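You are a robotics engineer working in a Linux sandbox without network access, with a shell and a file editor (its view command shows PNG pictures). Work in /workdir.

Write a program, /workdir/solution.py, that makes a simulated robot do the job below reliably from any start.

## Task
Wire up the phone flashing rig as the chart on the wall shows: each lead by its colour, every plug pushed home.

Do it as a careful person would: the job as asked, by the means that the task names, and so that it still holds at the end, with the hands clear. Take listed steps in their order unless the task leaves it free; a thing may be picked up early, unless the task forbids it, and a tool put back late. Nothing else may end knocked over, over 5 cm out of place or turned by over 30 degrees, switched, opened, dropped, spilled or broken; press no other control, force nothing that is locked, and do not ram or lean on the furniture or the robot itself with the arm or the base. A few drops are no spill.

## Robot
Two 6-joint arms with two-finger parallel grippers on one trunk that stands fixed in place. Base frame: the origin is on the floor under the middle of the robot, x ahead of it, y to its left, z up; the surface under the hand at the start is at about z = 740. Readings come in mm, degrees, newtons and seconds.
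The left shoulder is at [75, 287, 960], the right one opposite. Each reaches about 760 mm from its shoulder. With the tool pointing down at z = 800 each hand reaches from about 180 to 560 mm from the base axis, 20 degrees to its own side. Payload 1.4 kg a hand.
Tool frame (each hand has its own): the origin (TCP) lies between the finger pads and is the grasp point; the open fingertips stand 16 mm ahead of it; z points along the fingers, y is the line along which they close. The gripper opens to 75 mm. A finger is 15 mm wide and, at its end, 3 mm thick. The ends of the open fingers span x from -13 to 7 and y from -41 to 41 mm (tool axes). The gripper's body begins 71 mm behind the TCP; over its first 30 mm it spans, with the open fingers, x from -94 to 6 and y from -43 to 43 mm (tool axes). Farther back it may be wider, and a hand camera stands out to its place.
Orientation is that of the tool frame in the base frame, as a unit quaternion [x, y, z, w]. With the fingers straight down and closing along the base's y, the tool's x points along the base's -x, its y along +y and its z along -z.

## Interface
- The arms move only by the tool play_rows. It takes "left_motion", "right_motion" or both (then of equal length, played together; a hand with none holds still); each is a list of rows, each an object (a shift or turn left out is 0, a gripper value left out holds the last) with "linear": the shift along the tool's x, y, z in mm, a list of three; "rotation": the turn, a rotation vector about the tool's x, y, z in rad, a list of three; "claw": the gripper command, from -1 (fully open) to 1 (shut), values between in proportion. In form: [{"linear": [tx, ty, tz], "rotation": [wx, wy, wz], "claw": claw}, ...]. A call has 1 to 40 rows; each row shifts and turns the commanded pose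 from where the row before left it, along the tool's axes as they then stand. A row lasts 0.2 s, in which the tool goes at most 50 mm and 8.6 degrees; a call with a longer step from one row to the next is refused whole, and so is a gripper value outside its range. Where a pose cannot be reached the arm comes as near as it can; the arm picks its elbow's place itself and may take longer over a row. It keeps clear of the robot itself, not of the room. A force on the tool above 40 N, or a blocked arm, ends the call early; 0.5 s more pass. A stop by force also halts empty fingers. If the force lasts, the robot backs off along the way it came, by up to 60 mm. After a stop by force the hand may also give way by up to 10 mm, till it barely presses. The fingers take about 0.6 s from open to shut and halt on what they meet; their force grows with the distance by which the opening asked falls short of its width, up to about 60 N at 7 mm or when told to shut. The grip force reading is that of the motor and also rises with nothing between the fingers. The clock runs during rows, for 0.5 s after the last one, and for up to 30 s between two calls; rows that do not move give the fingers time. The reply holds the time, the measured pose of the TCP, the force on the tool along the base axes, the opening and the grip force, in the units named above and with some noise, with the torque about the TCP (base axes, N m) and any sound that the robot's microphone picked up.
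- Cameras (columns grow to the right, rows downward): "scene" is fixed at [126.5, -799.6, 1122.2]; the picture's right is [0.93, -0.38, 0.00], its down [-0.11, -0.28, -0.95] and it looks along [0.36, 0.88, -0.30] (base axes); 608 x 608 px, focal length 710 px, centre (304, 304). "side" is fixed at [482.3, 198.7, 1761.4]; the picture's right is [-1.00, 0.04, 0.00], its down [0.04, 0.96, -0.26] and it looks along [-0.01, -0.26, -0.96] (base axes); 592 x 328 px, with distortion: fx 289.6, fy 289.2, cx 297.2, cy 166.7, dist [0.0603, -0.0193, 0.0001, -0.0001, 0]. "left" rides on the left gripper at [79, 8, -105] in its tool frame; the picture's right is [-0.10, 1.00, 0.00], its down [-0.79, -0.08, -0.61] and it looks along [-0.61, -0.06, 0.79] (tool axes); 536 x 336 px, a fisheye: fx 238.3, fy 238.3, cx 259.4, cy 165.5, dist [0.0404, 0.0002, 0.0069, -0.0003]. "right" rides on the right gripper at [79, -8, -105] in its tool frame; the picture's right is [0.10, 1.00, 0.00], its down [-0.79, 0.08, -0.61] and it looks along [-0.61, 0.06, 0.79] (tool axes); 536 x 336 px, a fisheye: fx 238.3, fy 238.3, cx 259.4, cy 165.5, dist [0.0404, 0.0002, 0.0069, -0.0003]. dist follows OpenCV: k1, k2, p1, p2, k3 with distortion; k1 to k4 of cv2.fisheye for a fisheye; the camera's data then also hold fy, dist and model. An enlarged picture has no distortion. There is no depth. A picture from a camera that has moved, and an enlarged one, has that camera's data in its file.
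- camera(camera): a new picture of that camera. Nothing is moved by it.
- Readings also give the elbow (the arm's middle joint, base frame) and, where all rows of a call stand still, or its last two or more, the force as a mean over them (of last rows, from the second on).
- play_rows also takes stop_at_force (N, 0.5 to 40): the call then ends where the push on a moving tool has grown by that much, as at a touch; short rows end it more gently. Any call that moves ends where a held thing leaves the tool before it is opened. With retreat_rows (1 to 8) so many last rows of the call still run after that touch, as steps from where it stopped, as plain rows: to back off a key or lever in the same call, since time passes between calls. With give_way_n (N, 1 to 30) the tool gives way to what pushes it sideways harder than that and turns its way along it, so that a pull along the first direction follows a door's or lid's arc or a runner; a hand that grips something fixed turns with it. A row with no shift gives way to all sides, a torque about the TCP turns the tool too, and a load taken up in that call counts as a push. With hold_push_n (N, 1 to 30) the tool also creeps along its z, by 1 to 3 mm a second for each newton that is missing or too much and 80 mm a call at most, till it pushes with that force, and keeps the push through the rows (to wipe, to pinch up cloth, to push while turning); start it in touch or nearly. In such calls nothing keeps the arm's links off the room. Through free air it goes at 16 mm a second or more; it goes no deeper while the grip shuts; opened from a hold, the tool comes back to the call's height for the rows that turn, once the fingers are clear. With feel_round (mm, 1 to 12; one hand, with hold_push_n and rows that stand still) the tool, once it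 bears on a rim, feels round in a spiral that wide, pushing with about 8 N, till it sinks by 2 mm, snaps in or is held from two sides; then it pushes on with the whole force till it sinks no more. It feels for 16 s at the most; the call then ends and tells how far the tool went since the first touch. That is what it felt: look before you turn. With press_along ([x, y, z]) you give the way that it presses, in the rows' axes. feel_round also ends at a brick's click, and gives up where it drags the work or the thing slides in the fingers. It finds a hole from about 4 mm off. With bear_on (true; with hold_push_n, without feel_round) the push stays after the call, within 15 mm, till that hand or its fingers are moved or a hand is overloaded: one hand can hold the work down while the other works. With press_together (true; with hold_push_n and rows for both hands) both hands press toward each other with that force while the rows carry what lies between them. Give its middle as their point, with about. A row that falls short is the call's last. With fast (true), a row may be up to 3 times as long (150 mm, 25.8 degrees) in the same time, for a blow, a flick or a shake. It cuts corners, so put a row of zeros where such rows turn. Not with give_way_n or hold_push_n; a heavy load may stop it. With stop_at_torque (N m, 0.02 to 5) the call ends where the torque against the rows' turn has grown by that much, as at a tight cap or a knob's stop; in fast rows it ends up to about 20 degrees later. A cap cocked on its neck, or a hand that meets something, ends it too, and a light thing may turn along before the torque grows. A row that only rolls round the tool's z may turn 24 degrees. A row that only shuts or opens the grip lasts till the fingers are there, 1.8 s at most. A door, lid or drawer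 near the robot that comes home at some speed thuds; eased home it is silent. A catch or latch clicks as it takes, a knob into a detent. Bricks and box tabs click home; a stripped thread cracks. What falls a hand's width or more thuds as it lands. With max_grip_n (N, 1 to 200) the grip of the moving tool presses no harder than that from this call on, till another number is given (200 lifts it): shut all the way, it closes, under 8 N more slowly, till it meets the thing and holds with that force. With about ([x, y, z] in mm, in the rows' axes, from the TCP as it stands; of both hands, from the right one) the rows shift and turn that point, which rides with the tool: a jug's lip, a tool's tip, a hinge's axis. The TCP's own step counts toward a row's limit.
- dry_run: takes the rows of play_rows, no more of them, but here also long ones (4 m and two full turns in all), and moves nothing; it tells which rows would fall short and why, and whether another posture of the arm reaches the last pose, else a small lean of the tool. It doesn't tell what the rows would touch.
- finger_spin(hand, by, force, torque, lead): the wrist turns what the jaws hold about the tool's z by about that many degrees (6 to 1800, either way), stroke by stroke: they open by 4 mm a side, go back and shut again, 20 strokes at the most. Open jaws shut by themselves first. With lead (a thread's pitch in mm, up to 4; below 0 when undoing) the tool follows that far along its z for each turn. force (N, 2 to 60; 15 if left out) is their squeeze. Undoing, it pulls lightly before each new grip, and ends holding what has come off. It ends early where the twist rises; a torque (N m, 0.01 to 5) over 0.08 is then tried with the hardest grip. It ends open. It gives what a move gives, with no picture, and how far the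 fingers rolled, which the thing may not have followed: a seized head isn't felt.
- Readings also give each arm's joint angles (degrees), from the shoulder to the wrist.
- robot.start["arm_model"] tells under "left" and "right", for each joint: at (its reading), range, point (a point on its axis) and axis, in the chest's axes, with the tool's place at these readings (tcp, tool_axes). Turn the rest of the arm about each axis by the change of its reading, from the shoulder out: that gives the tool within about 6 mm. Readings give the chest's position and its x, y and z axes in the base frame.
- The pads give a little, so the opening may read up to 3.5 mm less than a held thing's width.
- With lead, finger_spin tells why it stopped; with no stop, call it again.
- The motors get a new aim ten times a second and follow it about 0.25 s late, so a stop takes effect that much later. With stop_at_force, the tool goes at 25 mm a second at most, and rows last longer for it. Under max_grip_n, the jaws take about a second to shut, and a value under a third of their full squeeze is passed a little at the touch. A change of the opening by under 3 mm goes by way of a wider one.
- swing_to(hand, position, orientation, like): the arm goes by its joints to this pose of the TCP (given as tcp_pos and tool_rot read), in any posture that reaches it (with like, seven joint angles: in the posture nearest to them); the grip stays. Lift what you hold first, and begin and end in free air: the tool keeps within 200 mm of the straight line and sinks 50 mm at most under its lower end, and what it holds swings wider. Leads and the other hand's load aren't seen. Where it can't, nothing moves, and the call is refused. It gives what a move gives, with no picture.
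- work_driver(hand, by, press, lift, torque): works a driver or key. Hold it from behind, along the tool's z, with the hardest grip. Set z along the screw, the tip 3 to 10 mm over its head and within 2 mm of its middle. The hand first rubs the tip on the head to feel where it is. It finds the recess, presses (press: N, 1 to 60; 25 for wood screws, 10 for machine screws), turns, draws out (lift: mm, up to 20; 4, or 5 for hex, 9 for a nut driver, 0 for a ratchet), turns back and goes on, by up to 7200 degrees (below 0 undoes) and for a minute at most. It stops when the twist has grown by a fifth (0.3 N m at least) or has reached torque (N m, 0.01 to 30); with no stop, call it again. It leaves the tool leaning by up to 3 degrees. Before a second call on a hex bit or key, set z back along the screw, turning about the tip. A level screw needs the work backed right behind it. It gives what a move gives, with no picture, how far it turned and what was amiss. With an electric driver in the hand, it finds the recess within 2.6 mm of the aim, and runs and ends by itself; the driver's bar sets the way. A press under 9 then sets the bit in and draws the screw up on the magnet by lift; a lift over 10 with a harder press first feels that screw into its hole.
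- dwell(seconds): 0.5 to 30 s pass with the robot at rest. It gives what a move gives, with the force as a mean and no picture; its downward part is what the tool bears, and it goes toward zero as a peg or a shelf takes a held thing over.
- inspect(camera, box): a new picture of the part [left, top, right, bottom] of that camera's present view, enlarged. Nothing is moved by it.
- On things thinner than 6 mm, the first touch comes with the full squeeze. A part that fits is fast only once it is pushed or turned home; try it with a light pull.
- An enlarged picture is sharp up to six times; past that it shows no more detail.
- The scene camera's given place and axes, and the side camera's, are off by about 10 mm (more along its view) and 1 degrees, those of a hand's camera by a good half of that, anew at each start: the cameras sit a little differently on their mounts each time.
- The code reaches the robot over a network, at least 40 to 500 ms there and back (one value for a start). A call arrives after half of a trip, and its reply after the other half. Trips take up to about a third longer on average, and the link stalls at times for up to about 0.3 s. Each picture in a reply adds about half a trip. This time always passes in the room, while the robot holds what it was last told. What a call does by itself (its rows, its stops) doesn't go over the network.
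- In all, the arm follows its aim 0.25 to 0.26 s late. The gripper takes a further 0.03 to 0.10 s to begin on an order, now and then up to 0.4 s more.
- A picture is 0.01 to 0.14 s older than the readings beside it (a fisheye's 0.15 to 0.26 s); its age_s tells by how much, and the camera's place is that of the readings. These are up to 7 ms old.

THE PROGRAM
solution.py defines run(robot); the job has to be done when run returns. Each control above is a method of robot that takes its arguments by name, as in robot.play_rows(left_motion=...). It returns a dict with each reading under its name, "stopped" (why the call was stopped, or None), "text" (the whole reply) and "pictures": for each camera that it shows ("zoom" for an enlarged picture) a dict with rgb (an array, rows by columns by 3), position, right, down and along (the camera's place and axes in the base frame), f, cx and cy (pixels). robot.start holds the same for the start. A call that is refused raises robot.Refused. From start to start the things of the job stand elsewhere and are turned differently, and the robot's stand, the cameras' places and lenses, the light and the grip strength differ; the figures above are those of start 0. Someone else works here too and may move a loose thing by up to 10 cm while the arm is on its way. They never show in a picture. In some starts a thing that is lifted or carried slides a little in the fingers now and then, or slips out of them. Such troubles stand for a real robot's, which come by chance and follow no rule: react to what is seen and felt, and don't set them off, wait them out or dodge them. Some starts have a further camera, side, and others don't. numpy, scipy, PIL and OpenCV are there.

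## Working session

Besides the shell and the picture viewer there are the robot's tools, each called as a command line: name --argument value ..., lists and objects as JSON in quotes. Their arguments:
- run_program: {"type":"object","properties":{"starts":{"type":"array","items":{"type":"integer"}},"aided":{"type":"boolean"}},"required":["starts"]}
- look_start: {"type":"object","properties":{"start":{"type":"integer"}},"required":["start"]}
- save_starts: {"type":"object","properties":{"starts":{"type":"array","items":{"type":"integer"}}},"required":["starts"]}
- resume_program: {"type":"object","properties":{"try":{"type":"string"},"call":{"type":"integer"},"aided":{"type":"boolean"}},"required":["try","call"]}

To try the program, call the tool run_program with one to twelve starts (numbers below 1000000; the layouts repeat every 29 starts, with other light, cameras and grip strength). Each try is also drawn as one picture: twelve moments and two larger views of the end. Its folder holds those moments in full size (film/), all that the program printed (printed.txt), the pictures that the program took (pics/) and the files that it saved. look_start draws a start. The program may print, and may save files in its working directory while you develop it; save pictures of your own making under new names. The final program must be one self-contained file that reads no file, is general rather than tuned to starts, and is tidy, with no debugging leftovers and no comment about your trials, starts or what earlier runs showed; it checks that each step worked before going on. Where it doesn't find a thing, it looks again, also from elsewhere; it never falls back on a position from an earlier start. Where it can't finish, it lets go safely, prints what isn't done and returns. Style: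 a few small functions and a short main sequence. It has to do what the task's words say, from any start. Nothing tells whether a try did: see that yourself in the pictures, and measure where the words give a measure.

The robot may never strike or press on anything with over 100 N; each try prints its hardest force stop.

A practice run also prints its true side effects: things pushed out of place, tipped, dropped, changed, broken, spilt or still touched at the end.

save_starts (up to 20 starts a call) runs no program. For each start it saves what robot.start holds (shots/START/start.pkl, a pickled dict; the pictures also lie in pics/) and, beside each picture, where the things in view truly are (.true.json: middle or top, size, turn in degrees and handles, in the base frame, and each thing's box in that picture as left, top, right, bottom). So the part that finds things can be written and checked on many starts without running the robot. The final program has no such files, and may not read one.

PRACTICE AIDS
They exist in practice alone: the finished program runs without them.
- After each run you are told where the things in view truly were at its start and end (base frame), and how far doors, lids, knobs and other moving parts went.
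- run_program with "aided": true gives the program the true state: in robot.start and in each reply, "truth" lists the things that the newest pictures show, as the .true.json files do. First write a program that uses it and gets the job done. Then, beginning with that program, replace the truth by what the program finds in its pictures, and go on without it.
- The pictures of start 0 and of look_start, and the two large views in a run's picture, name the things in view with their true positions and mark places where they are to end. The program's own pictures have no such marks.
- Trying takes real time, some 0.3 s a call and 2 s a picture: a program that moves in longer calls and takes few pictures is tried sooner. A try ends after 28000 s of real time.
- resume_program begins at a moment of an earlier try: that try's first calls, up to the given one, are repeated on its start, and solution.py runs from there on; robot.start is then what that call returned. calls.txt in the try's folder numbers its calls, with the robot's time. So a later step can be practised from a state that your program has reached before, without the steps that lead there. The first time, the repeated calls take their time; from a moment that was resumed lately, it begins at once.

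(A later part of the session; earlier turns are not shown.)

run_program --starts '[46,47,51,36,31,49,43,42,34,39,37,32]'

```text
start 46: the program ran to its end; ended at 870 s after 632 calls; force stops 1, the hardest at 40 N; side effects: none; picture: runs/026_start46/film.png
truly, at the start (base frame, mm): red lead middle [446.0, 13.0, 742.0]; red plug middle [444.0, 259.0, 745.0], turned 1.0 degrees; red plug middle [449.0, -234.0, 745.0], turned -179.0 degrees; orange lead middle [352.0, 159.0, 743.0]; orange plug middle [386.0, 401.0, 745.0], turned -9.0 degrees; orange plug middle [261.0, -61.0, 746.0], turned 131.0 degrees; white lead middle [418.0, -77.0, 742.0]; white plug middle [412.0, 169.0, 745.0], turned 1.0 degrees; white plug middle [424.0, -322.0, 744.0], turned -179.0 degrees; green lead middle [306.0, -25.0, 742.0]; green plug middle [322.0, 210.0, 744.0], turned -21.0 degrees; green plug middle [289.0, -262.0, 745.0], turned 163.0 degrees; phone cradle middle [536.0, -88.0, 776.0], turned -86.0 degrees; bench supply middle [559.0, 85.0, 795.0], turned -90.0 degrees; current meter middle [557.0, 261.0, 788.0], turned -80.0 degrees; flashing unit middle [559.0, -253.0, 783.0], turned -93.0 degrees
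truly, at the end (base frame, mm): red lead middle [356.0, 176.0, 756.0]; red plug middle [478.0, 280.0, 776.0], turned -80.0 degrees; red plug middle [475.0, 121.0, 776.0], turned -90.0 degrees; orange lead middle [357.0, 82.0, 758.0]; orange plug middle [489.0, 217.0, 776.0], turned -80.0 degrees; orange plug middle [449.0, -58.0, 767.0], turned -89.0 degrees; white lead middle [366.0, -84.0, 761.0]; white plug middle [473.0, 51.0, 776.0], turned -96.0 degrees; white plug middle [485.0, -215.0, 776.0], turned -93.0 degrees; green lead middle [345.0, -202.0, 761.0]; green plug middle [452.0, -117.0, 803.0], turned -85.0 degrees; green plug middle [483.0, -283.0, 776.0], turned -93.0 degrees; current meter middle [557.0, 261.0, 788.0], turned -80.0 degrees; flashing unit middle [559.0, -253.0, 783.0], turned -93.0 degrees; phone cradle middle [537.0, -88.0, 776.0], turned -86.0 degrees; bench supply middle [559.0, 85.0, 795.0], turned -90.0 degrees
All four leads are plugged in as the chart shows.

start 47: the program ran to its end; ended at 914 s after 640 calls; force stops 0; side effects: none; picture: runs/026_start47/film.png
truly, at the start (base frame, mm): red lead middle [453.0, 118.0, 742.0]; red plug middle [452.0, 363.0, 745.0], turned 0.0 degrees; red plug middle [457.0, -129.0, 745.0], turned -180.0 degrees; orange lead middle [354.0, 61.0, 742.0]; orange plug middle [322.0, 306.0, 745.0], turned 8.0 degrees; orange plug middle [390.0, -183.0, 745.0], turned -172.0 degrees; white lead middle [438.0, -95.0, 743.0]; white plug middle [476.0, 149.0, 746.0], turned -17.0 degrees; white plug middle [418.0, -339.0, 744.0], turned 175.0 degrees; green lead middle [306.0, -96.0, 742.0]; green plug middle [305.0, 148.0, 744.0], turned 7.0 degrees; green plug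 middle [282.0, -342.0, 745.0], turned 173.0 degrees; bench supply middle [558.0, 85.0, 795.0], turned -90.0 degrees; current meter middle [548.0, 271.0, 788.0], turned -76.0 degrees; phone cradle middle [559.0, -90.0, 776.0], turned -90.0 degrees; flashing unit middle [550.0, -277.0, 783.0], turned -99.0 degrees
truly, at the end (base frame, mm): red lead middle [380.0, 139.0, 760.0]; red plug middle [468.0, 283.0, 776.0], turned -75.0 degrees; red plug middle [473.0, 121.0, 777.0], turned -89.0 degrees; orange lead middle [367.0, 71.0, 756.0]; orange plug middle [484.0, 221.0, 776.0], turned -74.0 degrees; orange plug middle [475.0, -54.0, 767.0], turned -92.0 degrees; white lead middle [365.0, -95.0, 758.0]; white plug middle [473.0, 48.0, 777.0], turned -86.0 degrees; white plug middle [480.0, -232.0, 776.0], turned -96.0 degrees; green lead middle [351.0, -195.0, 761.0]; green plug middle [473.0, -113.0, 803.0], turned -89.0 degrees; green plug middle [471.0, -299.0, 776.0], turned -98.0 degrees; flashing unit middle [550.0, -277.0, 783.0], turned -99.0 degrees; current meter middle [548.0, 271.0, 788.0], turned -76.0 degrees; phone cradle middle [560.0, -90.0, 776.0], turned -90.0 degrees; bench supply middle [558.0, 85.0, 795.0], turned -90.0 degrees
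All four leads are plugged in as the chart shows.

start 51: the program ran to its end; ended at 1160 s after 668 calls; force stops 0; side effects: none; picture: runs/026_start51/film.png
truly, at the start (base frame, mm): red lead middle [427.0, 32.0, 743.0]; red plug middle [429.0, 279.0, 745.0], turned 0.0 degrees; red plug middle [426.0, -215.0, 746.0], turned -179.0 degrees; orange lead middle [329.0, 55.0, 743.0]; orange plug middle [354.0, 300.0, 745.0], turned -5.0 degrees; orange plug middle [309.0, -190.0, 745.0], turned 179.0 degrees; white lead middle [440.0, -108.0, 742.0]; white plug middle [454.0, 138.0, 745.0], turned -4.0 degrees; white plug middle [424.0, -352.0, 744.0], turned 177.0 degrees; green lead middle [308.0, -70.0, 742.0]; green plug middle [270.0, 171.0, 744.0], turned 10.0 degrees; green plug middle [351.0, -313.0, 745.0], turned -170.0 degrees; phone cradle middle [552.0, -88.0, 776.0], turned -89.0 degrees; bench supply middle [559.0, 85.0, 795.0], turned -90.0 degrees; current meter middle [554.0, 254.0, 788.0], turned -88.0 degrees; flashing unit middle [541.0, -285.0, 783.0], turned -105.0 degrees
truly, at the end (base frame, mm): red lead middle [358.0, 196.0, 755.0]; red plug middle [483.0, 291.0, 776.0], turned -88.0 degrees; red plug middle [475.0, 121.0, 776.0], turned -91.0 degrees; orange lead middle [364.0, 89.0, 758.0]; orange plug middle [483.0, 228.0, 776.0], turned -91.0 degrees; orange plug middle [467.0, -52.0, 767.0], turned -91.0 degrees; white lead middle [364.0, -86.0, 756.0]; white plug middle [474.0, 50.0, 777.0], turned -93.0 degrees; white plug middle [476.0, -232.0, 776.0], turned -104.0 degrees; green lead middle [342.0, -186.0, 765.0]; green plug middle [467.0, -111.0, 803.0], turned -88.0 degrees; green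 plug middle [460.0, -298.0, 776.0], turned -104.0 degrees; flashing unit middle [541.0, -284.0, 782.0], turned -105.0 degrees; current meter middle [558.0, 258.0, 788.0], turned -91.0 degrees; phone cradle middle [552.0, -88.0, 776.0], turned -89.0 degrees; bench supply middle [559.0, 85.0, 795.0], turned -90.0 degrees
All four leads are plugged in as the chart shows.

start 36: the program ran to its end; ended at 69 s after 18 calls; force stops 0; side effects: none; picture: runs/026_start36/film.png
truly, at the start (base frame, mm): red lead middle [480.0, -18.0, 743.0]; red plug middle [491.0, 228.0, 746.0], turned -2.0 degrees; red plug middle [444.0, -261.0, 746.0], turned 164.0 degrees; orange lead middle [423.0, 59.0, 743.0]; orange plug middle [407.0, 303.0, 745.0], turned -5.0 degrees; orange plug middle [487.0, -178.0, 746.0], turned -158.0 degrees; white lead middle [462.0, -92.0, 742.0]; white plug middle [452.0, 153.0, 745.0], turned 4.0 degrees; white plug middle [485.0, -334.0, 744.0], turned -179.0 degrees; green lead middle [370.0, -102.0, 743.0]; green plug middle [458.0, 121.0, 750.0], turned -37.0 degrees; green plug middle [329.0, -344.0, 745.0], turned 170.0 degrees; phone cradle middle [600.0, -146.0, 776.0], turned -90.0 degrees; flashing unit middle [596.0, -320.0, 783.0], turned -97.0 degrees; bench supply middle [591.0, 42.0, 795.0], turned -80.0 degrees
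truly, at the end (base frame, mm): red lead middle [480.0, -18.0, 743.0]; red plug middle [491.0, 228.0, 746.0], turned -2.0 degrees; red plug middle [444.0, -261.0, 746.0], turned 164.0 degrees; orange lead middle [423.0, 59.0, 743.0]; orange plug middle [407.0, 303.0, 745.0], turned -5.0 degrees; orange plug middle [487.0, -178.0, 746.0], turned -158.0 degrees; white lead middle [462.0, -92.0, 742.0]; white plug middle [452.0, 153.0, 745.0], turned 4.0 degrees; white plug middle [485.0, -334.0, 744.0], turned -179.0 degrees; green lead middle [370.0, -102.0, 743.0]; green plug middle [458.0, 121.0, 750.0], turned -37.0 degrees; green plug middle [329.0, -344.0, 745.0], turned 170.0 degrees; flashing unit middle [596.0, -320.0, 783.0], turned -97.0 degrees; current meter middle [619.0, 205.0, 788.0], turned -90.0 degrees; phone cradle middle [600.0, -146.0, 776.0], turned -90.0 degrees
Stopped: the cradle could not be found
Not done: orange lead to meter OUT, red lead to meter IN, red lead to supply DC, orange lead to cradle BATTERY, white lead to flasher POWER, green lead to flasher DATA, green lead to cradle PHONE, white lead to supply USB.

start 31: the program ran to its end; ended at 840 s after 596 calls; force stops 1, the hardest at 40 N; side effects: none; picture: runs/026_start31/film.png
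truly, at the start (base frame, mm): red lead middle [427.0, 95.0, 742.0]; red plug middle [421.0, 342.0, 745.0], turned 1.0 degrees; red plug middle [434.0, -151.0, 745.0], turned -179.0 degrees; orange lead middle [342.0, 151.0, 742.0]; orange plug middle [315.0, 396.0, 745.0], turned 7.0 degrees; orange plug middle [372.0, -94.0, 745.0], turned -173.0 degrees; white lead middle [416.0, -15.0, 742.0]; white plug middle [409.0, 231.0, 745.0], turned 1.0 degrees; white plug middle [421.0, -260.0, 744.0], turned -179.0 degrees; green lead middle [317.0, -15.0, 742.0]; green plug middle [301.0, 230.0, 744.0], turned 4.0 degrees; green plug middle [332.0, -261.0, 745.0], turned -176.0 degrees; phone cradle middle [559.0, -40.0, 776.0], turned -90.0 degrees; flashing unit middle [551.0, -190.0, 783.0], turned -90.0 degrees; bench supply middle [538.0, 143.0, 795.0], turned -85.0 degrees; current meter middle [560.0, 297.0, 788.0], turned -89.0 degrees
truly, at the end (base frame, mm): red lead middle [354.0, 226.0, 755.0]; red plug middle [485.0, 327.0, 776.0], turned -89.0 degrees; red plug middle [451.0, 172.0, 776.0], turned -86.0 degrees; orange lead middle [366.0, 121.0, 760.0]; orange plug middle [487.0, 262.0, 776.0], turned -86.0 degrees; orange plug middle [475.0, -3.0, 767.0], turned -92.0 degrees; white lead middle [351.0, -37.0, 757.0]; white plug middle [456.0, 101.0, 776.0], turned -88.0 degrees; white plug middle [476.0, -156.0, 776.0], turned -90.0 degrees; green lead middle [352.0, -140.0, 763.0]; green plug middle [473.0, -62.0, 803.0], turned -89.0 degrees; green plug middle [476.0, -224.0, 776.0], turned -90.0 degrees; current meter middle [560.0, 297.0, 787.0], turned -88.0 degrees; flashing unit middle [551.0, -190.0, 782.0], turned -90.0 degrees; bench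 supply middle [538.0, 143.0, 795.0], turned -85.0 degrees; phone cradle middle [559.0, -40.0, 776.0], turned -90.0 degrees
All four leads are plugged in as the chart shows.

start 49: the program ran to its end; ended at 1203 s after 871 calls; force stops 0; side effects: none; picture: runs/026_start49/film.png
truly, at the start (base frame, mm): red lead middle [431.0, 80.0, 742.0]; red plug middle [436.0, 326.0, 745.0], turned -1.0 degrees; red plug middle [435.0, -167.0, 745.0], turned -175.0 degrees; orange lead middle [352.0, -12.0, 742.0]; orange plug middle [405.0, 228.0, 745.0], turned -13.0 degrees; orange plug middle [304.0, -255.0, 745.0], turned 168.0 degrees; white lead middle [422.0, -105.0, 743.0]; white plug middle [414.0, 141.0, 747.0], turned -3.0 degrees; white plug middle [448.0, -348.0, 744.0], turned -173.0 degrees; green lead middle [258.0, -25.0, 742.0]; green plug middle [276.0, 219.0, 744.0], turned -4.0 degrees; green plug middle [239.0, -271.0, 745.0], turned 176.0 degrees; bench supply middle [545.0, 48.0, 795.0], turned -84.0 degrees; phone cradle middle [559.0, -140.0, 776.0], turned -90.0 degrees; flashing unit middle [541.0, -310.0, 783.0], turned -88.0 degrees; current meter middle [555.0, 208.0, 788.0], turned -83.0 degrees
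truly, at the end (base frame, mm): red lead middle [364.0, 140.0, 757.0]; red plug middle [484.0, 230.0, 776.0], turned -82.0 degrees; red plug middle [471.0, 101.0, 776.0], turned -93.0 degrees; orange lead middle [371.0, 17.0, 760.0]; orange plug middle [493.0, 166.0, 776.0], turned -80.0 degrees; orange plug middle [474.0, -104.0, 767.0], turned -92.0 degrees; white lead middle [371.0, -146.0, 761.0]; white plug middle [467.0, 28.0, 776.0], turned -88.0 degrees; white plug middle [473.0, -291.0, 776.0], turned -81.0 degrees; green lead middle [373.0, -229.0, 765.0]; green plug middle [473.0, -161.0, 803.0], turned -92.0 degrees; green plug middle [486.0, -358.0, 776.0], turned -82.0 degrees; flashing unit middle [554.0, -312.0, 782.0], turned -81.0 degrees; current meter middle [562.0, 209.0, 788.0], turned -82.0 degrees; phone cradle middle [559.0, -140.0, 776.0], turned -90.0 degrees; bench supply middle [554.0, 60.0, 795.0], turned -93.0 degrees
All four leads are plugged in as the chart shows.

start 43: the program ran to its end; ended at 892 s after 621 calls; force stops 0; side effects: none; picture: runs/026_start43/film.png
truly, at the start (base frame, mm): red lead middle [430.0, 215.0, 742.0]; red plug middle [426.0, 462.0, 745.0], turned 1.0 degrees; red plug middle [433.0, -31.0, 745.0], turned -179.0 degrees; orange lead middle [333.0, 129.0, 743.0]; orange plug middle [365.0, 373.0, 745.0], turned 0.0 degrees; orange plug middle [297.0, -114.0, 745.0], turned 175.0 degrees; white lead middle [370.0, 125.0, 742.0]; white plug middle [307.0, 363.0, 745.0], turned 13.0 degrees; white plug middle [431.0, -113.0, 744.0], turned -165.0 degrees; green lead middle [360.0, -42.0, 743.0]; green plug middle [305.0, 196.0, 744.0], turned 7.0 degrees; green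 plug middle [417.0, -281.0, 745.0], turned -169.0 degrees; bench supply middle [547.0, 190.0, 795.0], turned -92.0 degrees; current meter middle [544.0, 346.0, 788.0], turned -83.0 degrees; phone cradle middle [559.0, 8.0, 776.0], turned -91.0 degrees; flashing unit middle [563.0, -152.0, 783.0], turned -92.0 degrees
truly, at the end (base frame, mm): red lead middle [369.0, 244.0, 759.0]; red plug middle [467.0, 369.0, 776.0], turned -82.0 degrees; red plug middle [464.0, 229.0, 776.0], turned -91.0 degrees; orange lead middle [372.0, 144.0, 754.0]; orange plug middle [475.0, 305.0, 776.0], turned -82.0 degrees; orange plug middle [475.0, 45.0, 766.0], turned -91.0 degrees; white lead middle [364.0, 8.0, 756.0]; white plug middle [460.0, 155.0, 776.0], turned -84.0 degrees; white plug middle [492.0, -112.0, 776.0], turned -94.0 degrees; green lead middle [374.0, -57.0, 759.0]; green plug middle [472.0, -12.0, 804.0], turned -94.0 degrees; green plug middle [489.0, -180.0, 776.0], turned -93.0 degrees; current meter middle [545.0, 346.0, 788.0], turned -83.0 degrees; bench supply middle [547.0, 190.0, 795.0], turned -92.0 degrees; flashing unit middle [566.0, -151.0, 783.0], turned -94.0 degrees
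All four leads are plugged in as the chart shows.

start 42: the program ran to its end; ended at 1871 s after 1217 calls; force stops 0; side effects: none; picture: runs/026_start42/film.png
truly, at the start (base frame, mm): red lead middle [437.0, 159.0, 742.0]; red plug middle [428.0, 405.0, 745.0], turned 2.0 degrees; red plug middle [443.0, -88.0, 745.0], turned -178.0 degrees; orange lead middle [335.0, 177.0, 743.0]; orange plug middle [389.0, 418.0, 745.0], turned -12.0 degrees; orange plug middle [286.0, -64.0, 745.0], turned 168.0 degrees; white lead middle [422.0, 88.0, 742.0]; white plug middle [419.0, 335.0, 745.0], turned -1.0 degrees; white plug middle [426.0, -157.0, 744.0], turned -179.0 degrees; green lead middle [310.0, 106.0, 742.0]; green plug middle [323.0, 351.0, 744.0], turned -3.0 degrees; green plug middle [297.0, -140.0, 745.0], turned 177.0 degrees; bench supply middle [536.0, 183.0, 795.0], turned -93.0 degrees; current meter middle [569.0, 355.0, 788.0], turned -90.0 degrees; phone cradle middle [550.0, 19.0, 776.0], turned -82.0 degrees; flashing unit middle [554.0, -148.0, 783.0], turned -84.0 degrees
truly, at the end (base frame, mm): red lead middle [361.0, 285.0, 755.0]; red plug middle [495.0, 386.0, 776.0], turned -90.0 degrees; red plug middle [454.0, 223.0, 776.0], turned -92.0 degrees; orange lead middle [370.0, 171.0, 761.0]; orange plug middle [495.0, 322.0, 776.0], turned -88.0 degrees; orange plug middle [461.0, 44.0, 766.0], turned -84.0 degrees; white lead middle [351.0, 9.0, 756.0]; white plug middle [449.0, 150.0, 777.0], turned -89.0 degrees; white plug middle [475.0, -122.0, 775.0], turned -84.0 degrees; green lead middle [370.0, -93.0, 757.0]; green plug middle [317.0, 43.0, 747.0], turned -135.0 degrees; green plug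 middle [484.0, -190.0, 776.0], turned -83.0 degrees; current meter middle [569.0, 355.0, 787.0], turned -90.0 degrees; bench supply middle [536.0, 183.0, 795.0], turned -93.0 degrees; flashing unit middle [554.0, -148.0, 783.0], turned -84.0 degrees
Not done: green lead to cradle PHONE.

start 34: the program ran to its end; ended at 988 s after 700 calls; force stops 0; side effects: none; picture: runs/026_start34/film.png
truly, at the start (base frame, mm): red lead middle [423.0, 25.0, 743.0]; red plug middle [384.0, 266.0, 745.0], turned 4.0 degrees; red plug middle [443.0, -217.0, 745.0], turned 172.0 degrees; orange lead middle [353.0, -8.0, 742.0]; orange plug middle [342.0, 238.0, 745.0], turned -2.0 degrees; orange plug middle [370.0, -254.0, 745.0], turned -177.0 degrees; white lead middle [414.0, -143.0, 742.0]; white plug middle [440.0, 101.0, 745.0], turned -9.0 degrees; white plug middle [417.0, -386.0, 744.0], turned -179.0 degrees; green lead middle [312.0, -90.0, 743.0]; green plug middle [352.0, 151.0, 745.0], turned -14.0 degrees; green plug middle [278.0, -334.0, 745.0], turned 172.0 degrees; phone cradle middle [559.0, -184.0, 776.0], turned -89.0 degrees; bench supply middle [540.0, -17.0, 795.0], turned -94.0 degrees; flashing unit middle [569.0, -360.0, 783.0], turned -90.0 degrees; current meter middle [561.0, 157.0, 788.0], turned -90.0 degrees
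truly, at the end (base frame, mm): red lead middle [360.0, 90.0, 755.0]; red plug middle [493.0, 190.0, 776.0], turned -89.0 degrees; red plug middle [458.0, 25.0, 776.0], turned -94.0 degrees; orange lead middle [373.0, -11.0, 756.0]; orange plug middle [495.0, 126.0, 776.0], turned -88.0 degrees; orange plug middle [474.0, -148.0, 766.0], turned -91.0 degrees; white lead middle [395.0, -196.0, 777.0]; white plug middle [452.0, -48.0, 777.0], turned -92.0 degrees; white plug middle [493.0, -325.0, 775.0], turned -95.0 degrees; green lead middle [391.0, -265.0, 775.0]; green plug middle [474.0, -207.0, 803.0], turned 91.0 degrees; green plug middle [494.0, -394.0, 776.0], turned -92.0 degrees; flashing unit middle [569.0, -360.0, 782.0], turned -90.0 degrees; phone cradle middle [559.0, -184.0, 776.0], turned -89.0 degrees; current meter middle [568.0, 159.0, 788.0], turned -89.0 degrees; bench supply middle [540.0, -17.0, 795.0], turned -94.0 degrees
All four leads are plugged in as the chart shows.

start 39: the program ran to its end; ended at 1297 s after 799 calls; force stops 0; side effects: none; picture: runs/026_start39/film.png
truly, at the start (base frame, mm): red lead middle [414.0, 244.0, 742.0]; red plug middle [383.0, 482.0, 745.0], turned 0.0 degrees; red plug middle [438.0, 7.0, 745.0], turned 169.0 degrees; orange lead middle [340.0, 172.0, 742.0]; orange plug middle [309.0, 417.0, 745.0], turned 9.0 degrees; orange plug middle [371.0, -72.0, 745.0], turned -173.0 degrees; white lead middle [394.0, 98.0, 744.0]; white plug middle [425.0, 341.0, 745.0], turned -6.0 degrees; white plug middle [377.0, -145.0, 744.0], turned 178.0 degrees; green lead middle [384.0, 20.0, 743.0]; green plug middle [286.0, 242.0, 744.0], turned 30.0 degrees; green plug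 middle [434.0, -214.0, 745.0], turned 172.0 degrees; flashing unit middle [532.0, -162.0, 783.0], turned -90.0 degrees; bench supply middle [551.0, 184.0, 795.0], turned -89.0 degrees; current meter middle [554.0, 338.0, 788.0], turned -86.0 degrees; phone cradle middle [546.0, 6.0, 776.0], turned -91.0 degrees
truly, at the end (base frame, mm): red lead middle [386.0, 234.0, 761.0]; red plug middle [478.0, 364.0, 776.0], turned -85.0 degrees; red plug middle [468.0, 210.0, 776.0], turned -86.0 degrees; orange lead middle [358.0, 164.0, 755.0]; orange plug middle [483.0, 300.0, 776.0], turned -85.0 degrees; orange plug middle [463.0, 44.0, 767.0], turned -93.0 degrees; white lead middle [369.0, -23.0, 759.0]; white plug middle [473.0, 139.0, 775.0], turned -88.0 degrees; white plug middle [470.0, -166.0, 776.0], turned -74.0 degrees; green lead middle [361.0, -133.0, 759.0]; green plug middle [459.0, -16.0, 803.0], turned -87.0 degrees; green plug middle [492.0, -231.0, 774.0], turned -73.0 degrees; current meter middle [554.0, 337.0, 788.0], turned -86.0 degrees; flashing unit middle [553.0, -176.0, 783.0], turned -72.0 degrees; bench supply middle [555.0, 181.0, 795.0], turned -86.0 degrees
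All four leads are plugged in as the chart shows.

start 37: the program ran to its end; ended at 929 s after 645 calls; force stops 0; side effects: none; picture: runs/026_start37/film.png
truly, at the start (base frame, mm): red lead middle [458.0, 149.0, 742.0]; red plug middle [472.0, 396.0, 745.0], turned -3.0 degrees; red plug middle [444.0, -97.0, 745.0], turned 177.0 degrees; orange lead middle [377.0, -66.0, 742.0]; orange plug middle [379.0, 181.0, 745.0], turned 0.0 degrees; orange plug middle [379.0, -313.0, 745.0], turned -180.0 degrees; white lead middle [395.0, 35.0, 742.0]; white plug middle [398.0, 281.0, 745.0], turned -1.0 degrees; white plug middle [390.0, -210.0, 744.0], turned 179.0 degrees; green lead middle [286.0, -9.0, 742.0]; green plug middle [240.0, 231.0, 744.0], turned 11.0 degrees; green plug middle [333.0, -252.0, 745.0], turned -169.0 degrees; bench supply middle [557.0, 90.0, 795.0], turned -91.0 degrees; current meter middle [560.0, 259.0, 788.0], turned -92.0 degrees; phone cradle middle [548.0, -83.0, 776.0], turned -90.0 degrees; flashing unit middle [541.0, -256.0, 783.0], turned -96.0 degrees
truly, at the end (base frame, mm): red lead middle [366.0, 187.0, 756.0]; red plug middle [492.0, 286.0, 776.0], turned -88.0 degrees; red plug middle [474.0, 127.0, 776.0], turned -91.0 degrees; orange lead middle [365.0, 82.0, 758.0]; orange plug middle [494.0, 221.0, 776.0], turned -85.0 degrees; orange plug middle [463.0, -46.0, 767.0], turned -92.0 degrees; white lead middle [358.0, -76.0, 757.0]; white plug middle [472.0, 56.0, 777.0], turned -93.0 degrees; white plug middle [470.0, -213.0, 776.0], turned -96.0 degrees; green lead middle [340.0, -188.0, 768.0]; green plug middle [461.0, -105.0, 803.0], turned 91.0 degrees; green plug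 middle [463.0, -281.0, 776.0], turned -96.0 degrees; current meter middle [568.0, 257.0, 788.0], turned -88.0 degrees; flashing unit middle [541.0, -256.0, 782.0], turned -96.0 degrees; bench supply middle [557.0, 90.0, 795.0], turned -91.0 degrees; phone cradle middle [548.0, -83.0, 776.0], turned -90.0 degrees
All four leads are plugged in as the chart shows.

start 32: the program ran to its end; ended at 1401 s after 948 calls; force stops 0; side effects: none; picture: runs/026_start32/film.png
truly, at the start (base frame, mm): red lead middle [447.0, -13.0, 742.0]; red plug middle [458.0, 234.0, 745.0], turned -3.0 degrees; red plug middle [436.0, -259.0, 745.0], turned 177.0 degrees; orange lead middle [358.0, -76.0, 742.0]; orange plug middle [332.0, 169.0, 745.0], turned 6.0 degrees; orange plug middle [384.0, -321.0, 745.0], turned -174.0 degrees; white lead middle [414.0, -191.0, 742.0]; white plug middle [405.0, 56.0, 745.0], turned 2.0 degrees; white plug middle [422.0, -436.0, 744.0], turned -178.0 degrees; green lead middle [354.0, -207.0, 742.0]; green plug middle [317.0, 35.0, 744.0], turned 14.0 degrees; green plug middle [376.0, -453.0, 745.0], turned -176.0 degrees; phone cradle middle [554.0, -179.0, 776.0], turned -86.0 degrees; bench supply middle [547.0, -19.0, 795.0], turned -95.0 degrees; current meter middle [552.0, 148.0, 788.0], turned -79.0 degrees; flashing unit middle [538.0, -339.0, 783.0], turned -100.0 degrees
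truly, at the end (base frame, mm): red lead middle [374.0, 48.0, 756.0]; red plug middle [480.0, 174.0, 776.0], turned -83.0 degrees; red plug middle [466.0, 23.0, 776.0], turned -92.0 degrees; orange lead middle [364.0, -31.0, 756.0]; orange plug middle [489.0, 110.0, 776.0], turned -81.0 degrees; orange plug middle [467.0, -148.0, 766.0], turned -88.0 degrees; white lead middle [348.0, -163.0, 756.0]; white plug middle [459.0, -48.0, 776.0], turned -94.0 degrees; white plug middle [469.0, -294.0, 776.0], turned -99.0 degrees; green lead middle [340.0, -279.0, 764.0]; green plug middle [469.0, -207.0, 803.0], turned -86.0 degrees; green plug middle [460.0, -361.0, 776.0], turned -99.0 degrees; flashing unit middle [539.0, -340.0, 783.0], turned -99.0 degrees; phone cradle middle [554.0, -179.0, 776.0], turned -86.0 degrees; current meter middle [558.0, 152.0, 787.0], turned -82.0 degrees; bench supply middle [547.0, -19.0, 795.0], turned -95.0 degrees
All four leads are plugged in as the chart shows.
```

```bash
cd /workdir && ls && wc -l src/* && python3 tools/story.py 026 | head -150
```

```text
dev
pics
runs
shots
solution.py
src
start0
tools
view
  112 src/a_head.py
   28 src/atlas.txt
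  147 src/b_hand.py
  101 src/c_face.py
  108 src/d_calib.py
  191 src/e_plug.py
  111 src/f_plan.py
   62 src/g_find.py
  158 src/h_take.py
  220 src/i_insert.py
   53 src/x_main.py
   68 src/y_log.py
 1359 total
## 31 | OUT@138 s | IN@196 p s | DC@262 s | BATTERY@331 F ent(True,-0.23,21.14,-16.74) s | POWER@443 s | DATA@511 s | PHONE@578 p 40N s | USB@664 s | check@724 BATTERY:0.64/0.9 => OK
## 32 | OUT@141 s | IN@216 p s | DC@312 s | BATTERY@392 p s | POWER@467 s | DATA@538 F ent(True,-11.12,2.06,-20.93) s | PHONE@657 p !gap | PHONE@736 relayB p p !gap | PHONE@829 !its plug was not found | USB@892 p s | check@972 IN:0.84/0.91 | PHONE@1083 relayB p !gap | PHONE@1168 relayB p p s | check@1280 PHONE:0.77/0.89 IN:0.89/0.92 => OK
## 34 | OUT@135 F SANK None:4.67/0.91 reseat s16 | IN@288 s | DC@343 s | BATTERY@415 F ent(True,0.47,1.95,-7.64) s | POWER@522 s | DATA@589 p THUD s | PHONE@679 relayB p p s | USB@800 s | check@877 POWER:0.77/0.9 BATTERY:0.63/0.89 => OKTraceback (most recent call last):
  File "/workdir/tools/story.py", line 4, in <module>
    for l in open(d+'/notes.txt'):
             ~~~~^^^^^^^^^^^^^^^^
FileNotFoundError: [Errno 2] No such file or directory: '/workdir/runs/026_start36/notes.txt'
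```

```bash
cd /workdir && cat src/a_head.py src/b_hand.py
```

```text
"""Wire up the phone flashing rig: calibrate on the boxes, then fetch each plug and push it home by sight and feel."""
import base64
import lzma
from collections import namedtuple
from itertools import islice, product

import cv2
import numpy as np
from scipy.spatial.transform import Rotation

TABLE = 740.0
CLEAR = 890.0  # a tool at this height passes over the boxes
Box = namedtuple('Box', 'width depth height ink')
BOXES = {'meter': Box(120, 120, 95, -1), 'supply': Box(140, 140, 110, -1),
         'cradle': Box(130, 140, 72, 1), 'flasher': Box(130, 120, 85, 1)}

# The print on the four front panels, 2 px a mm: 0 bare, 1 ink, 2 glass or trim.
PANELS = dict(zip(BOXES, np.frombuffer(lzma.decompress(base64.b64decode('''
@ATLAS@
''')), np.uint8).reshape(4, 184, 280)))


class Trouble(Exception):
    """A step did not work out."""


# ---------------------------------------------------------------- geometry

def pose(place=(0, 0, 0), turn=(0, 0, 0)):
    """The 4x4 pose at a place, turned by a rotation vector in degrees."""
    matrix = np.eye(4)
    matrix[:3, :3] = cv2.Rodrigues(np.radians(np.asarray(turn, float)))[0]
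    matrix[:3, 3] = place
    return matrix


def twist(matrix):
    """A pose as six numbers: its place and its rotation vector in degrees."""
    return np.r_[matrix[:3, 3], Rotation.from_matrix(matrix[:3, :3]).as_rotvec(degrees=True)]


def nudge(six):
    return pose(six[:3], six[3:6])


def inverse(matrix):
    return np.linalg.inv(matrix)


def apply(matrix, points):
    return np.asarray(points, float) @ matrix[:3, :3].T + matrix[:3, 3]


def shifted(matrix, by):
    return pose(by) @ matrix


def raised(tool, height):
    """The tool's pose so far above this one. Fingers that lean to the side are drawn up along their lean."""
    up = (0, 0, 1) - tool[2, 1] * tool[:3, 1]
    return shifted(tool, height * up / up[2])


def distance(one, other, axes=3):
    return np.linalg.norm(one[:axes, 3] - other[:axes, 3])


def heading(matrix):
    return np.degrees(np.arctan2(matrix[1, 0], matrix[0, 0]))


def upright(x, y, yaw, z=TABLE):
    return pose((x, y, z), (0, 0, yaw))


def aimed(place, yaw, tilt, lean=0):
    """The tool pointing down, tilted forward along the heading yaw and leaning to the side."""
    return pose(place, (0, 0, yaw)) @ pose(turn=(lean, 0, 0)) @ pose(turn=(0, 180 - tilt, 0))


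def settle(misses, values, doubts, rounds=12):
    """Robust least squares. The misses come in units of their expected size; the values lie near 0, within their doubts."""
    values, prior = np.array(values, float), np.diag(1 / np.asarray(doubts, float))
    for turn in range(rounds):
        miss = misses(values)
        slopes = np.transpose([(misses(values + step) - miss) / 1e-3 for step in np.eye(len(values)) * 1e-3])
        scale = max(1.5, 2 * np.median(np.abs(miss)) * (turn < rounds / 2))
        weights = 1 / np.sqrt(1 + (miss / scale) ** 2)
        values -= np.linalg.lstsq(np.r_[slopes * weights[:, None], prior], np.r_[miss * weights, prior @ values], rcond=None)[0]
    return values, misses(values)


class Picture:
    """A picture with the pose of its camera."""

    def __init__(self, data, place):
        self.data, self.rgb, self.pose = data, data['rgb'], place

    def project(self, points):
        local, data = apply(inverse(self.pose), points), self.data
        if data.get('model') == 'fisheye':
            radius = np.hypot(local[..., 0], local[..., 1]) + 1e-9
            angle = np.arctan2(radius, local[..., 2])
            scale = angle * np.polyval([*data['dist'][::-1], 1], angle ** 2) / radius
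        else:
            scale = 1 / np.maximum(local[..., 2], 1)
        return local[..., :2] * scale[..., None] * data['f'] + (data['cx'], data['cy'])

    def sample(self, points):
        """The colours seen at a grid of points in space."""
        return cv2.remap(self.rgb, self.project(points).astype(np.float32), None, cv2.INTER_LINEAR)


# ---------------------------------------------------------------- the arms

def rows_for(motion, step):
    """The rows for a straight motion given in the tool's frame, at so many mm a row."""
    shift, turn = np.split(twist(motion), 2)
    count = int(np.clip(np.ceil(max(np.linalg.norm(shift) / step, np.linalg.norm(turn) / 7)), 1, 38))
    return [{'linear': (shift @ pose(turn=turn * i / count)[:3, :3] / count).tolist(),
             'rotation': np.radians(turn / count).tolist()} for i in range(count)]


class Hand:
    """One arm with its camera. Its poses are the readings corrected by the calibration."""
    JOINTS = [0, 1, 3, 4, 5, 6]
    STIFFNESS = np.array([80, 80, 80, 10, 10, 10])  # N m a radian

    def __init__(self, robot, side):
        self.robot, self.side, self.reply = robot, side, robot.start
        self.sign = 1 if side == 'left' else -1
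        model, chest = robot.start['arm_model'][side], np.array(robot.start['chest position'])
        self.zero, self.limits, self.axes, self.pivots = (
            np.array(model[key], float)[self.JOINTS] for key in ('at', 'range', 'axis', 'point'))
        self.pivots += chest
        self.axes /= np.linalg.norm(self.axes, axis=1)[:, None]
        self.flange = pose(chest + model['tcp'], Rotation.from_matrix(np.transpose(model['tool_axes'])).as_rotvec(True))
        data = robot.start['pictures'][side]
        self.lens = data
        self.nominal_mount = inverse(self.read_pose()) @ self.given_camera(data)
        self.mount, self.offsets = self.nominal_mount, np.zeros(6)

    def reading(self, name):
        return self.reply[f'{self.side}_{name}']

    def joints(self):
        return np.array(self.reading('joint angles'))[self.JOINTS]

    def read_pose(self):
        return pose(self.reading('tcp_pos'), Rotation.from_quat(self.reading('tool_rot')).as_rotvec(True))

    @staticmethod
    def given_camera(data):
        axes = np.transpose([data['right'], data['down'], data['along']])
        return pose(data['position'], Rotation.from_matrix(axes).as_rotvec(True))

    def forward(self, joints):
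        """The tool's pose at these joint angles, and how it moves per degree of each."""
        chain, lines = np.eye(4), []
        for axis, pivot, angle in zip(self.axes, self.pivots, joints - self.zero):
            lines.append((chain[:3, :3] @ axis, apply(chain, pivot)))
            turn = pose(turn=axis * angle)
            turn[:3, 3] = pivot - turn[:3, :3] @ pivot
            chain = chain @ turn
        tool = chain @ self.flange
        axes, pivots = np.transpose(lines, (1, 0, 2))
        return tool, np.c_[np.radians(np.cross(axes, tool[:3, 3] - pivots)), axes].T

    def solve(self, goal):
        """The joint readings that bring the tool to the goal, and the degrees left to the nearest joint limit."""
        joints = np.array([0, 30, 90, 40, 90, 0.0])
        for _ in range(40):
            tool, jacobian = self.forward(joints + self.offsets)
            error = np.r_[goal[:3, 3] - tool[:3, 3], twist(goal @ inverse(tool))[3:]]
            if np.abs(error).max() < 0.01:
                return joints, min((joints - self.limits[:, 0]).min(), (self.limits[:, 1] - joints).min())
            step = np.linalg.lstsq(jacobian, error, rcond=None)[0]
            joints = joints + step * min(1, 20 / np.abs(step).max())
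        return joints, -90

    def correction(self, joints, offsets):
        return self.forward(joints + offsets)[0] @ inverse(self.forward(joints)[0])

    def pose(self):
        return self.correction(self.joints(), self.offsets) @ self.read_pose()

    def play(self, rows, **options):
        self.reply = self.robot.play_rows(**{f'{self.side}_motion': rows}, **options)
        return self.reply['stopped']

    def heard(self, sound):
        return sound in str(self.reply.get('heard'))

    def rows_to(self, goal, step):
        end = inverse(self.correction(self.solve(goal)[0], self.offsets)) @ goal
        return rows_for(inverse(self.read_pose()) @ end, step)

    def head_for(self, goal, step):
        """One straight move. It goes on slowly where something slid in the fingers, and after a first stop by force."""
        stops = []
        while stop := self.play(self.rows_to(goal, min(step, 10) if stops else step) + [{}]):
            stops.append(stop)
            if len(stops) > 8 or sum('left the tool' not in why for why in stops) > 1:
                raise Trouble(f'the {self.side} hand was stopped: {stop}')

    def move(self, goal, within=10.0, step=30.0, tries=5):
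        """Go straight to the goal, and take up what the soft joints leave over."""
        for _ in range(tries):
            self.head_for(goal, step)
            miss = twist(inverse(goal) @ self.pose())
            if max(np.linalg.norm(miss[:3]), np.linalg.norm(miss[3:])) < within:
                return
            if np.linalg.norm(self.reading('force')) > 22:
                raise Trouble(f'the {self.side} hand is held back')

    def travel(self, goal, within=10.0):
        """Go to the goal by way of a height that clears the boxes."""
        for place in (self.pose(), goal):
            if place[2, 3] < CLEAR - 15:
                self.move(shifted(place, (0, 0, CLEAR - place[2, 3])), tries=1)
        self.move(goal, within)

    def exert(self, force, point):
        """Push with this force at this point and stay in place: the command shifts by what the soft joints will give."""
        tool, jacobian = self.forward(self.joints())
        torque = np.cross(point - self.pose()[:3, 3], force) / 1000 + self.reading('torque')
        missing = np.r_[np.degrees(force + self.reading('force')) / 1000, torque]
        bent = self.forward(self.joints() + np.degrees(jacobian.T @ missing / self.STIFFNESS))[0]
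        self.play(rows_for(inverse(tool) @ bent, 6) + [{}] * 2)

    def margin(self, *goals):
        """The degrees by which the joints stay within their limits, and short of a stretched elbow, at these goals."""
        return min(min(margin, joints[2] - 20) for joints, margin in map(self.solve, goals))

    def grip(self, gap):
        self.play([{'claw': float(1 - gap / 37.5)}, {}, {}])

    def picture(self, data):
        picture = Picture(data, self.pose() @ self.mount)
        picture.joints, picture.tool = self.joints(), self.read_pose()
        return picture

    def look(self):
        return self.picture(self.robot.camera(camera=self.side)['pictures'][self.side])

    def box_round(self, points):
        """A square of the camera's view that takes in these points."""
        pixels = self.picture(self.lens).project(points)
        size = np.array(self.lens['rgb'].shape[1::-1])
        half = np.clip(np.ptp(pixels, axis=0).max() / 2, 40, size.min() / 2 - 1)
        middle = np.clip((pixels.min(0) + pixels.max(0)) / 2, half, size - half)
        return np.r_[middle - half, middle + half]

    def zoom(self, points):
        return self.picture(self.enlarge(self.box_round(points)))

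    def enlarge(self, box):
        return self.robot.inspect(camera=self.side, box=[int(edge) for edge in box])['pictures']['zoom']
```

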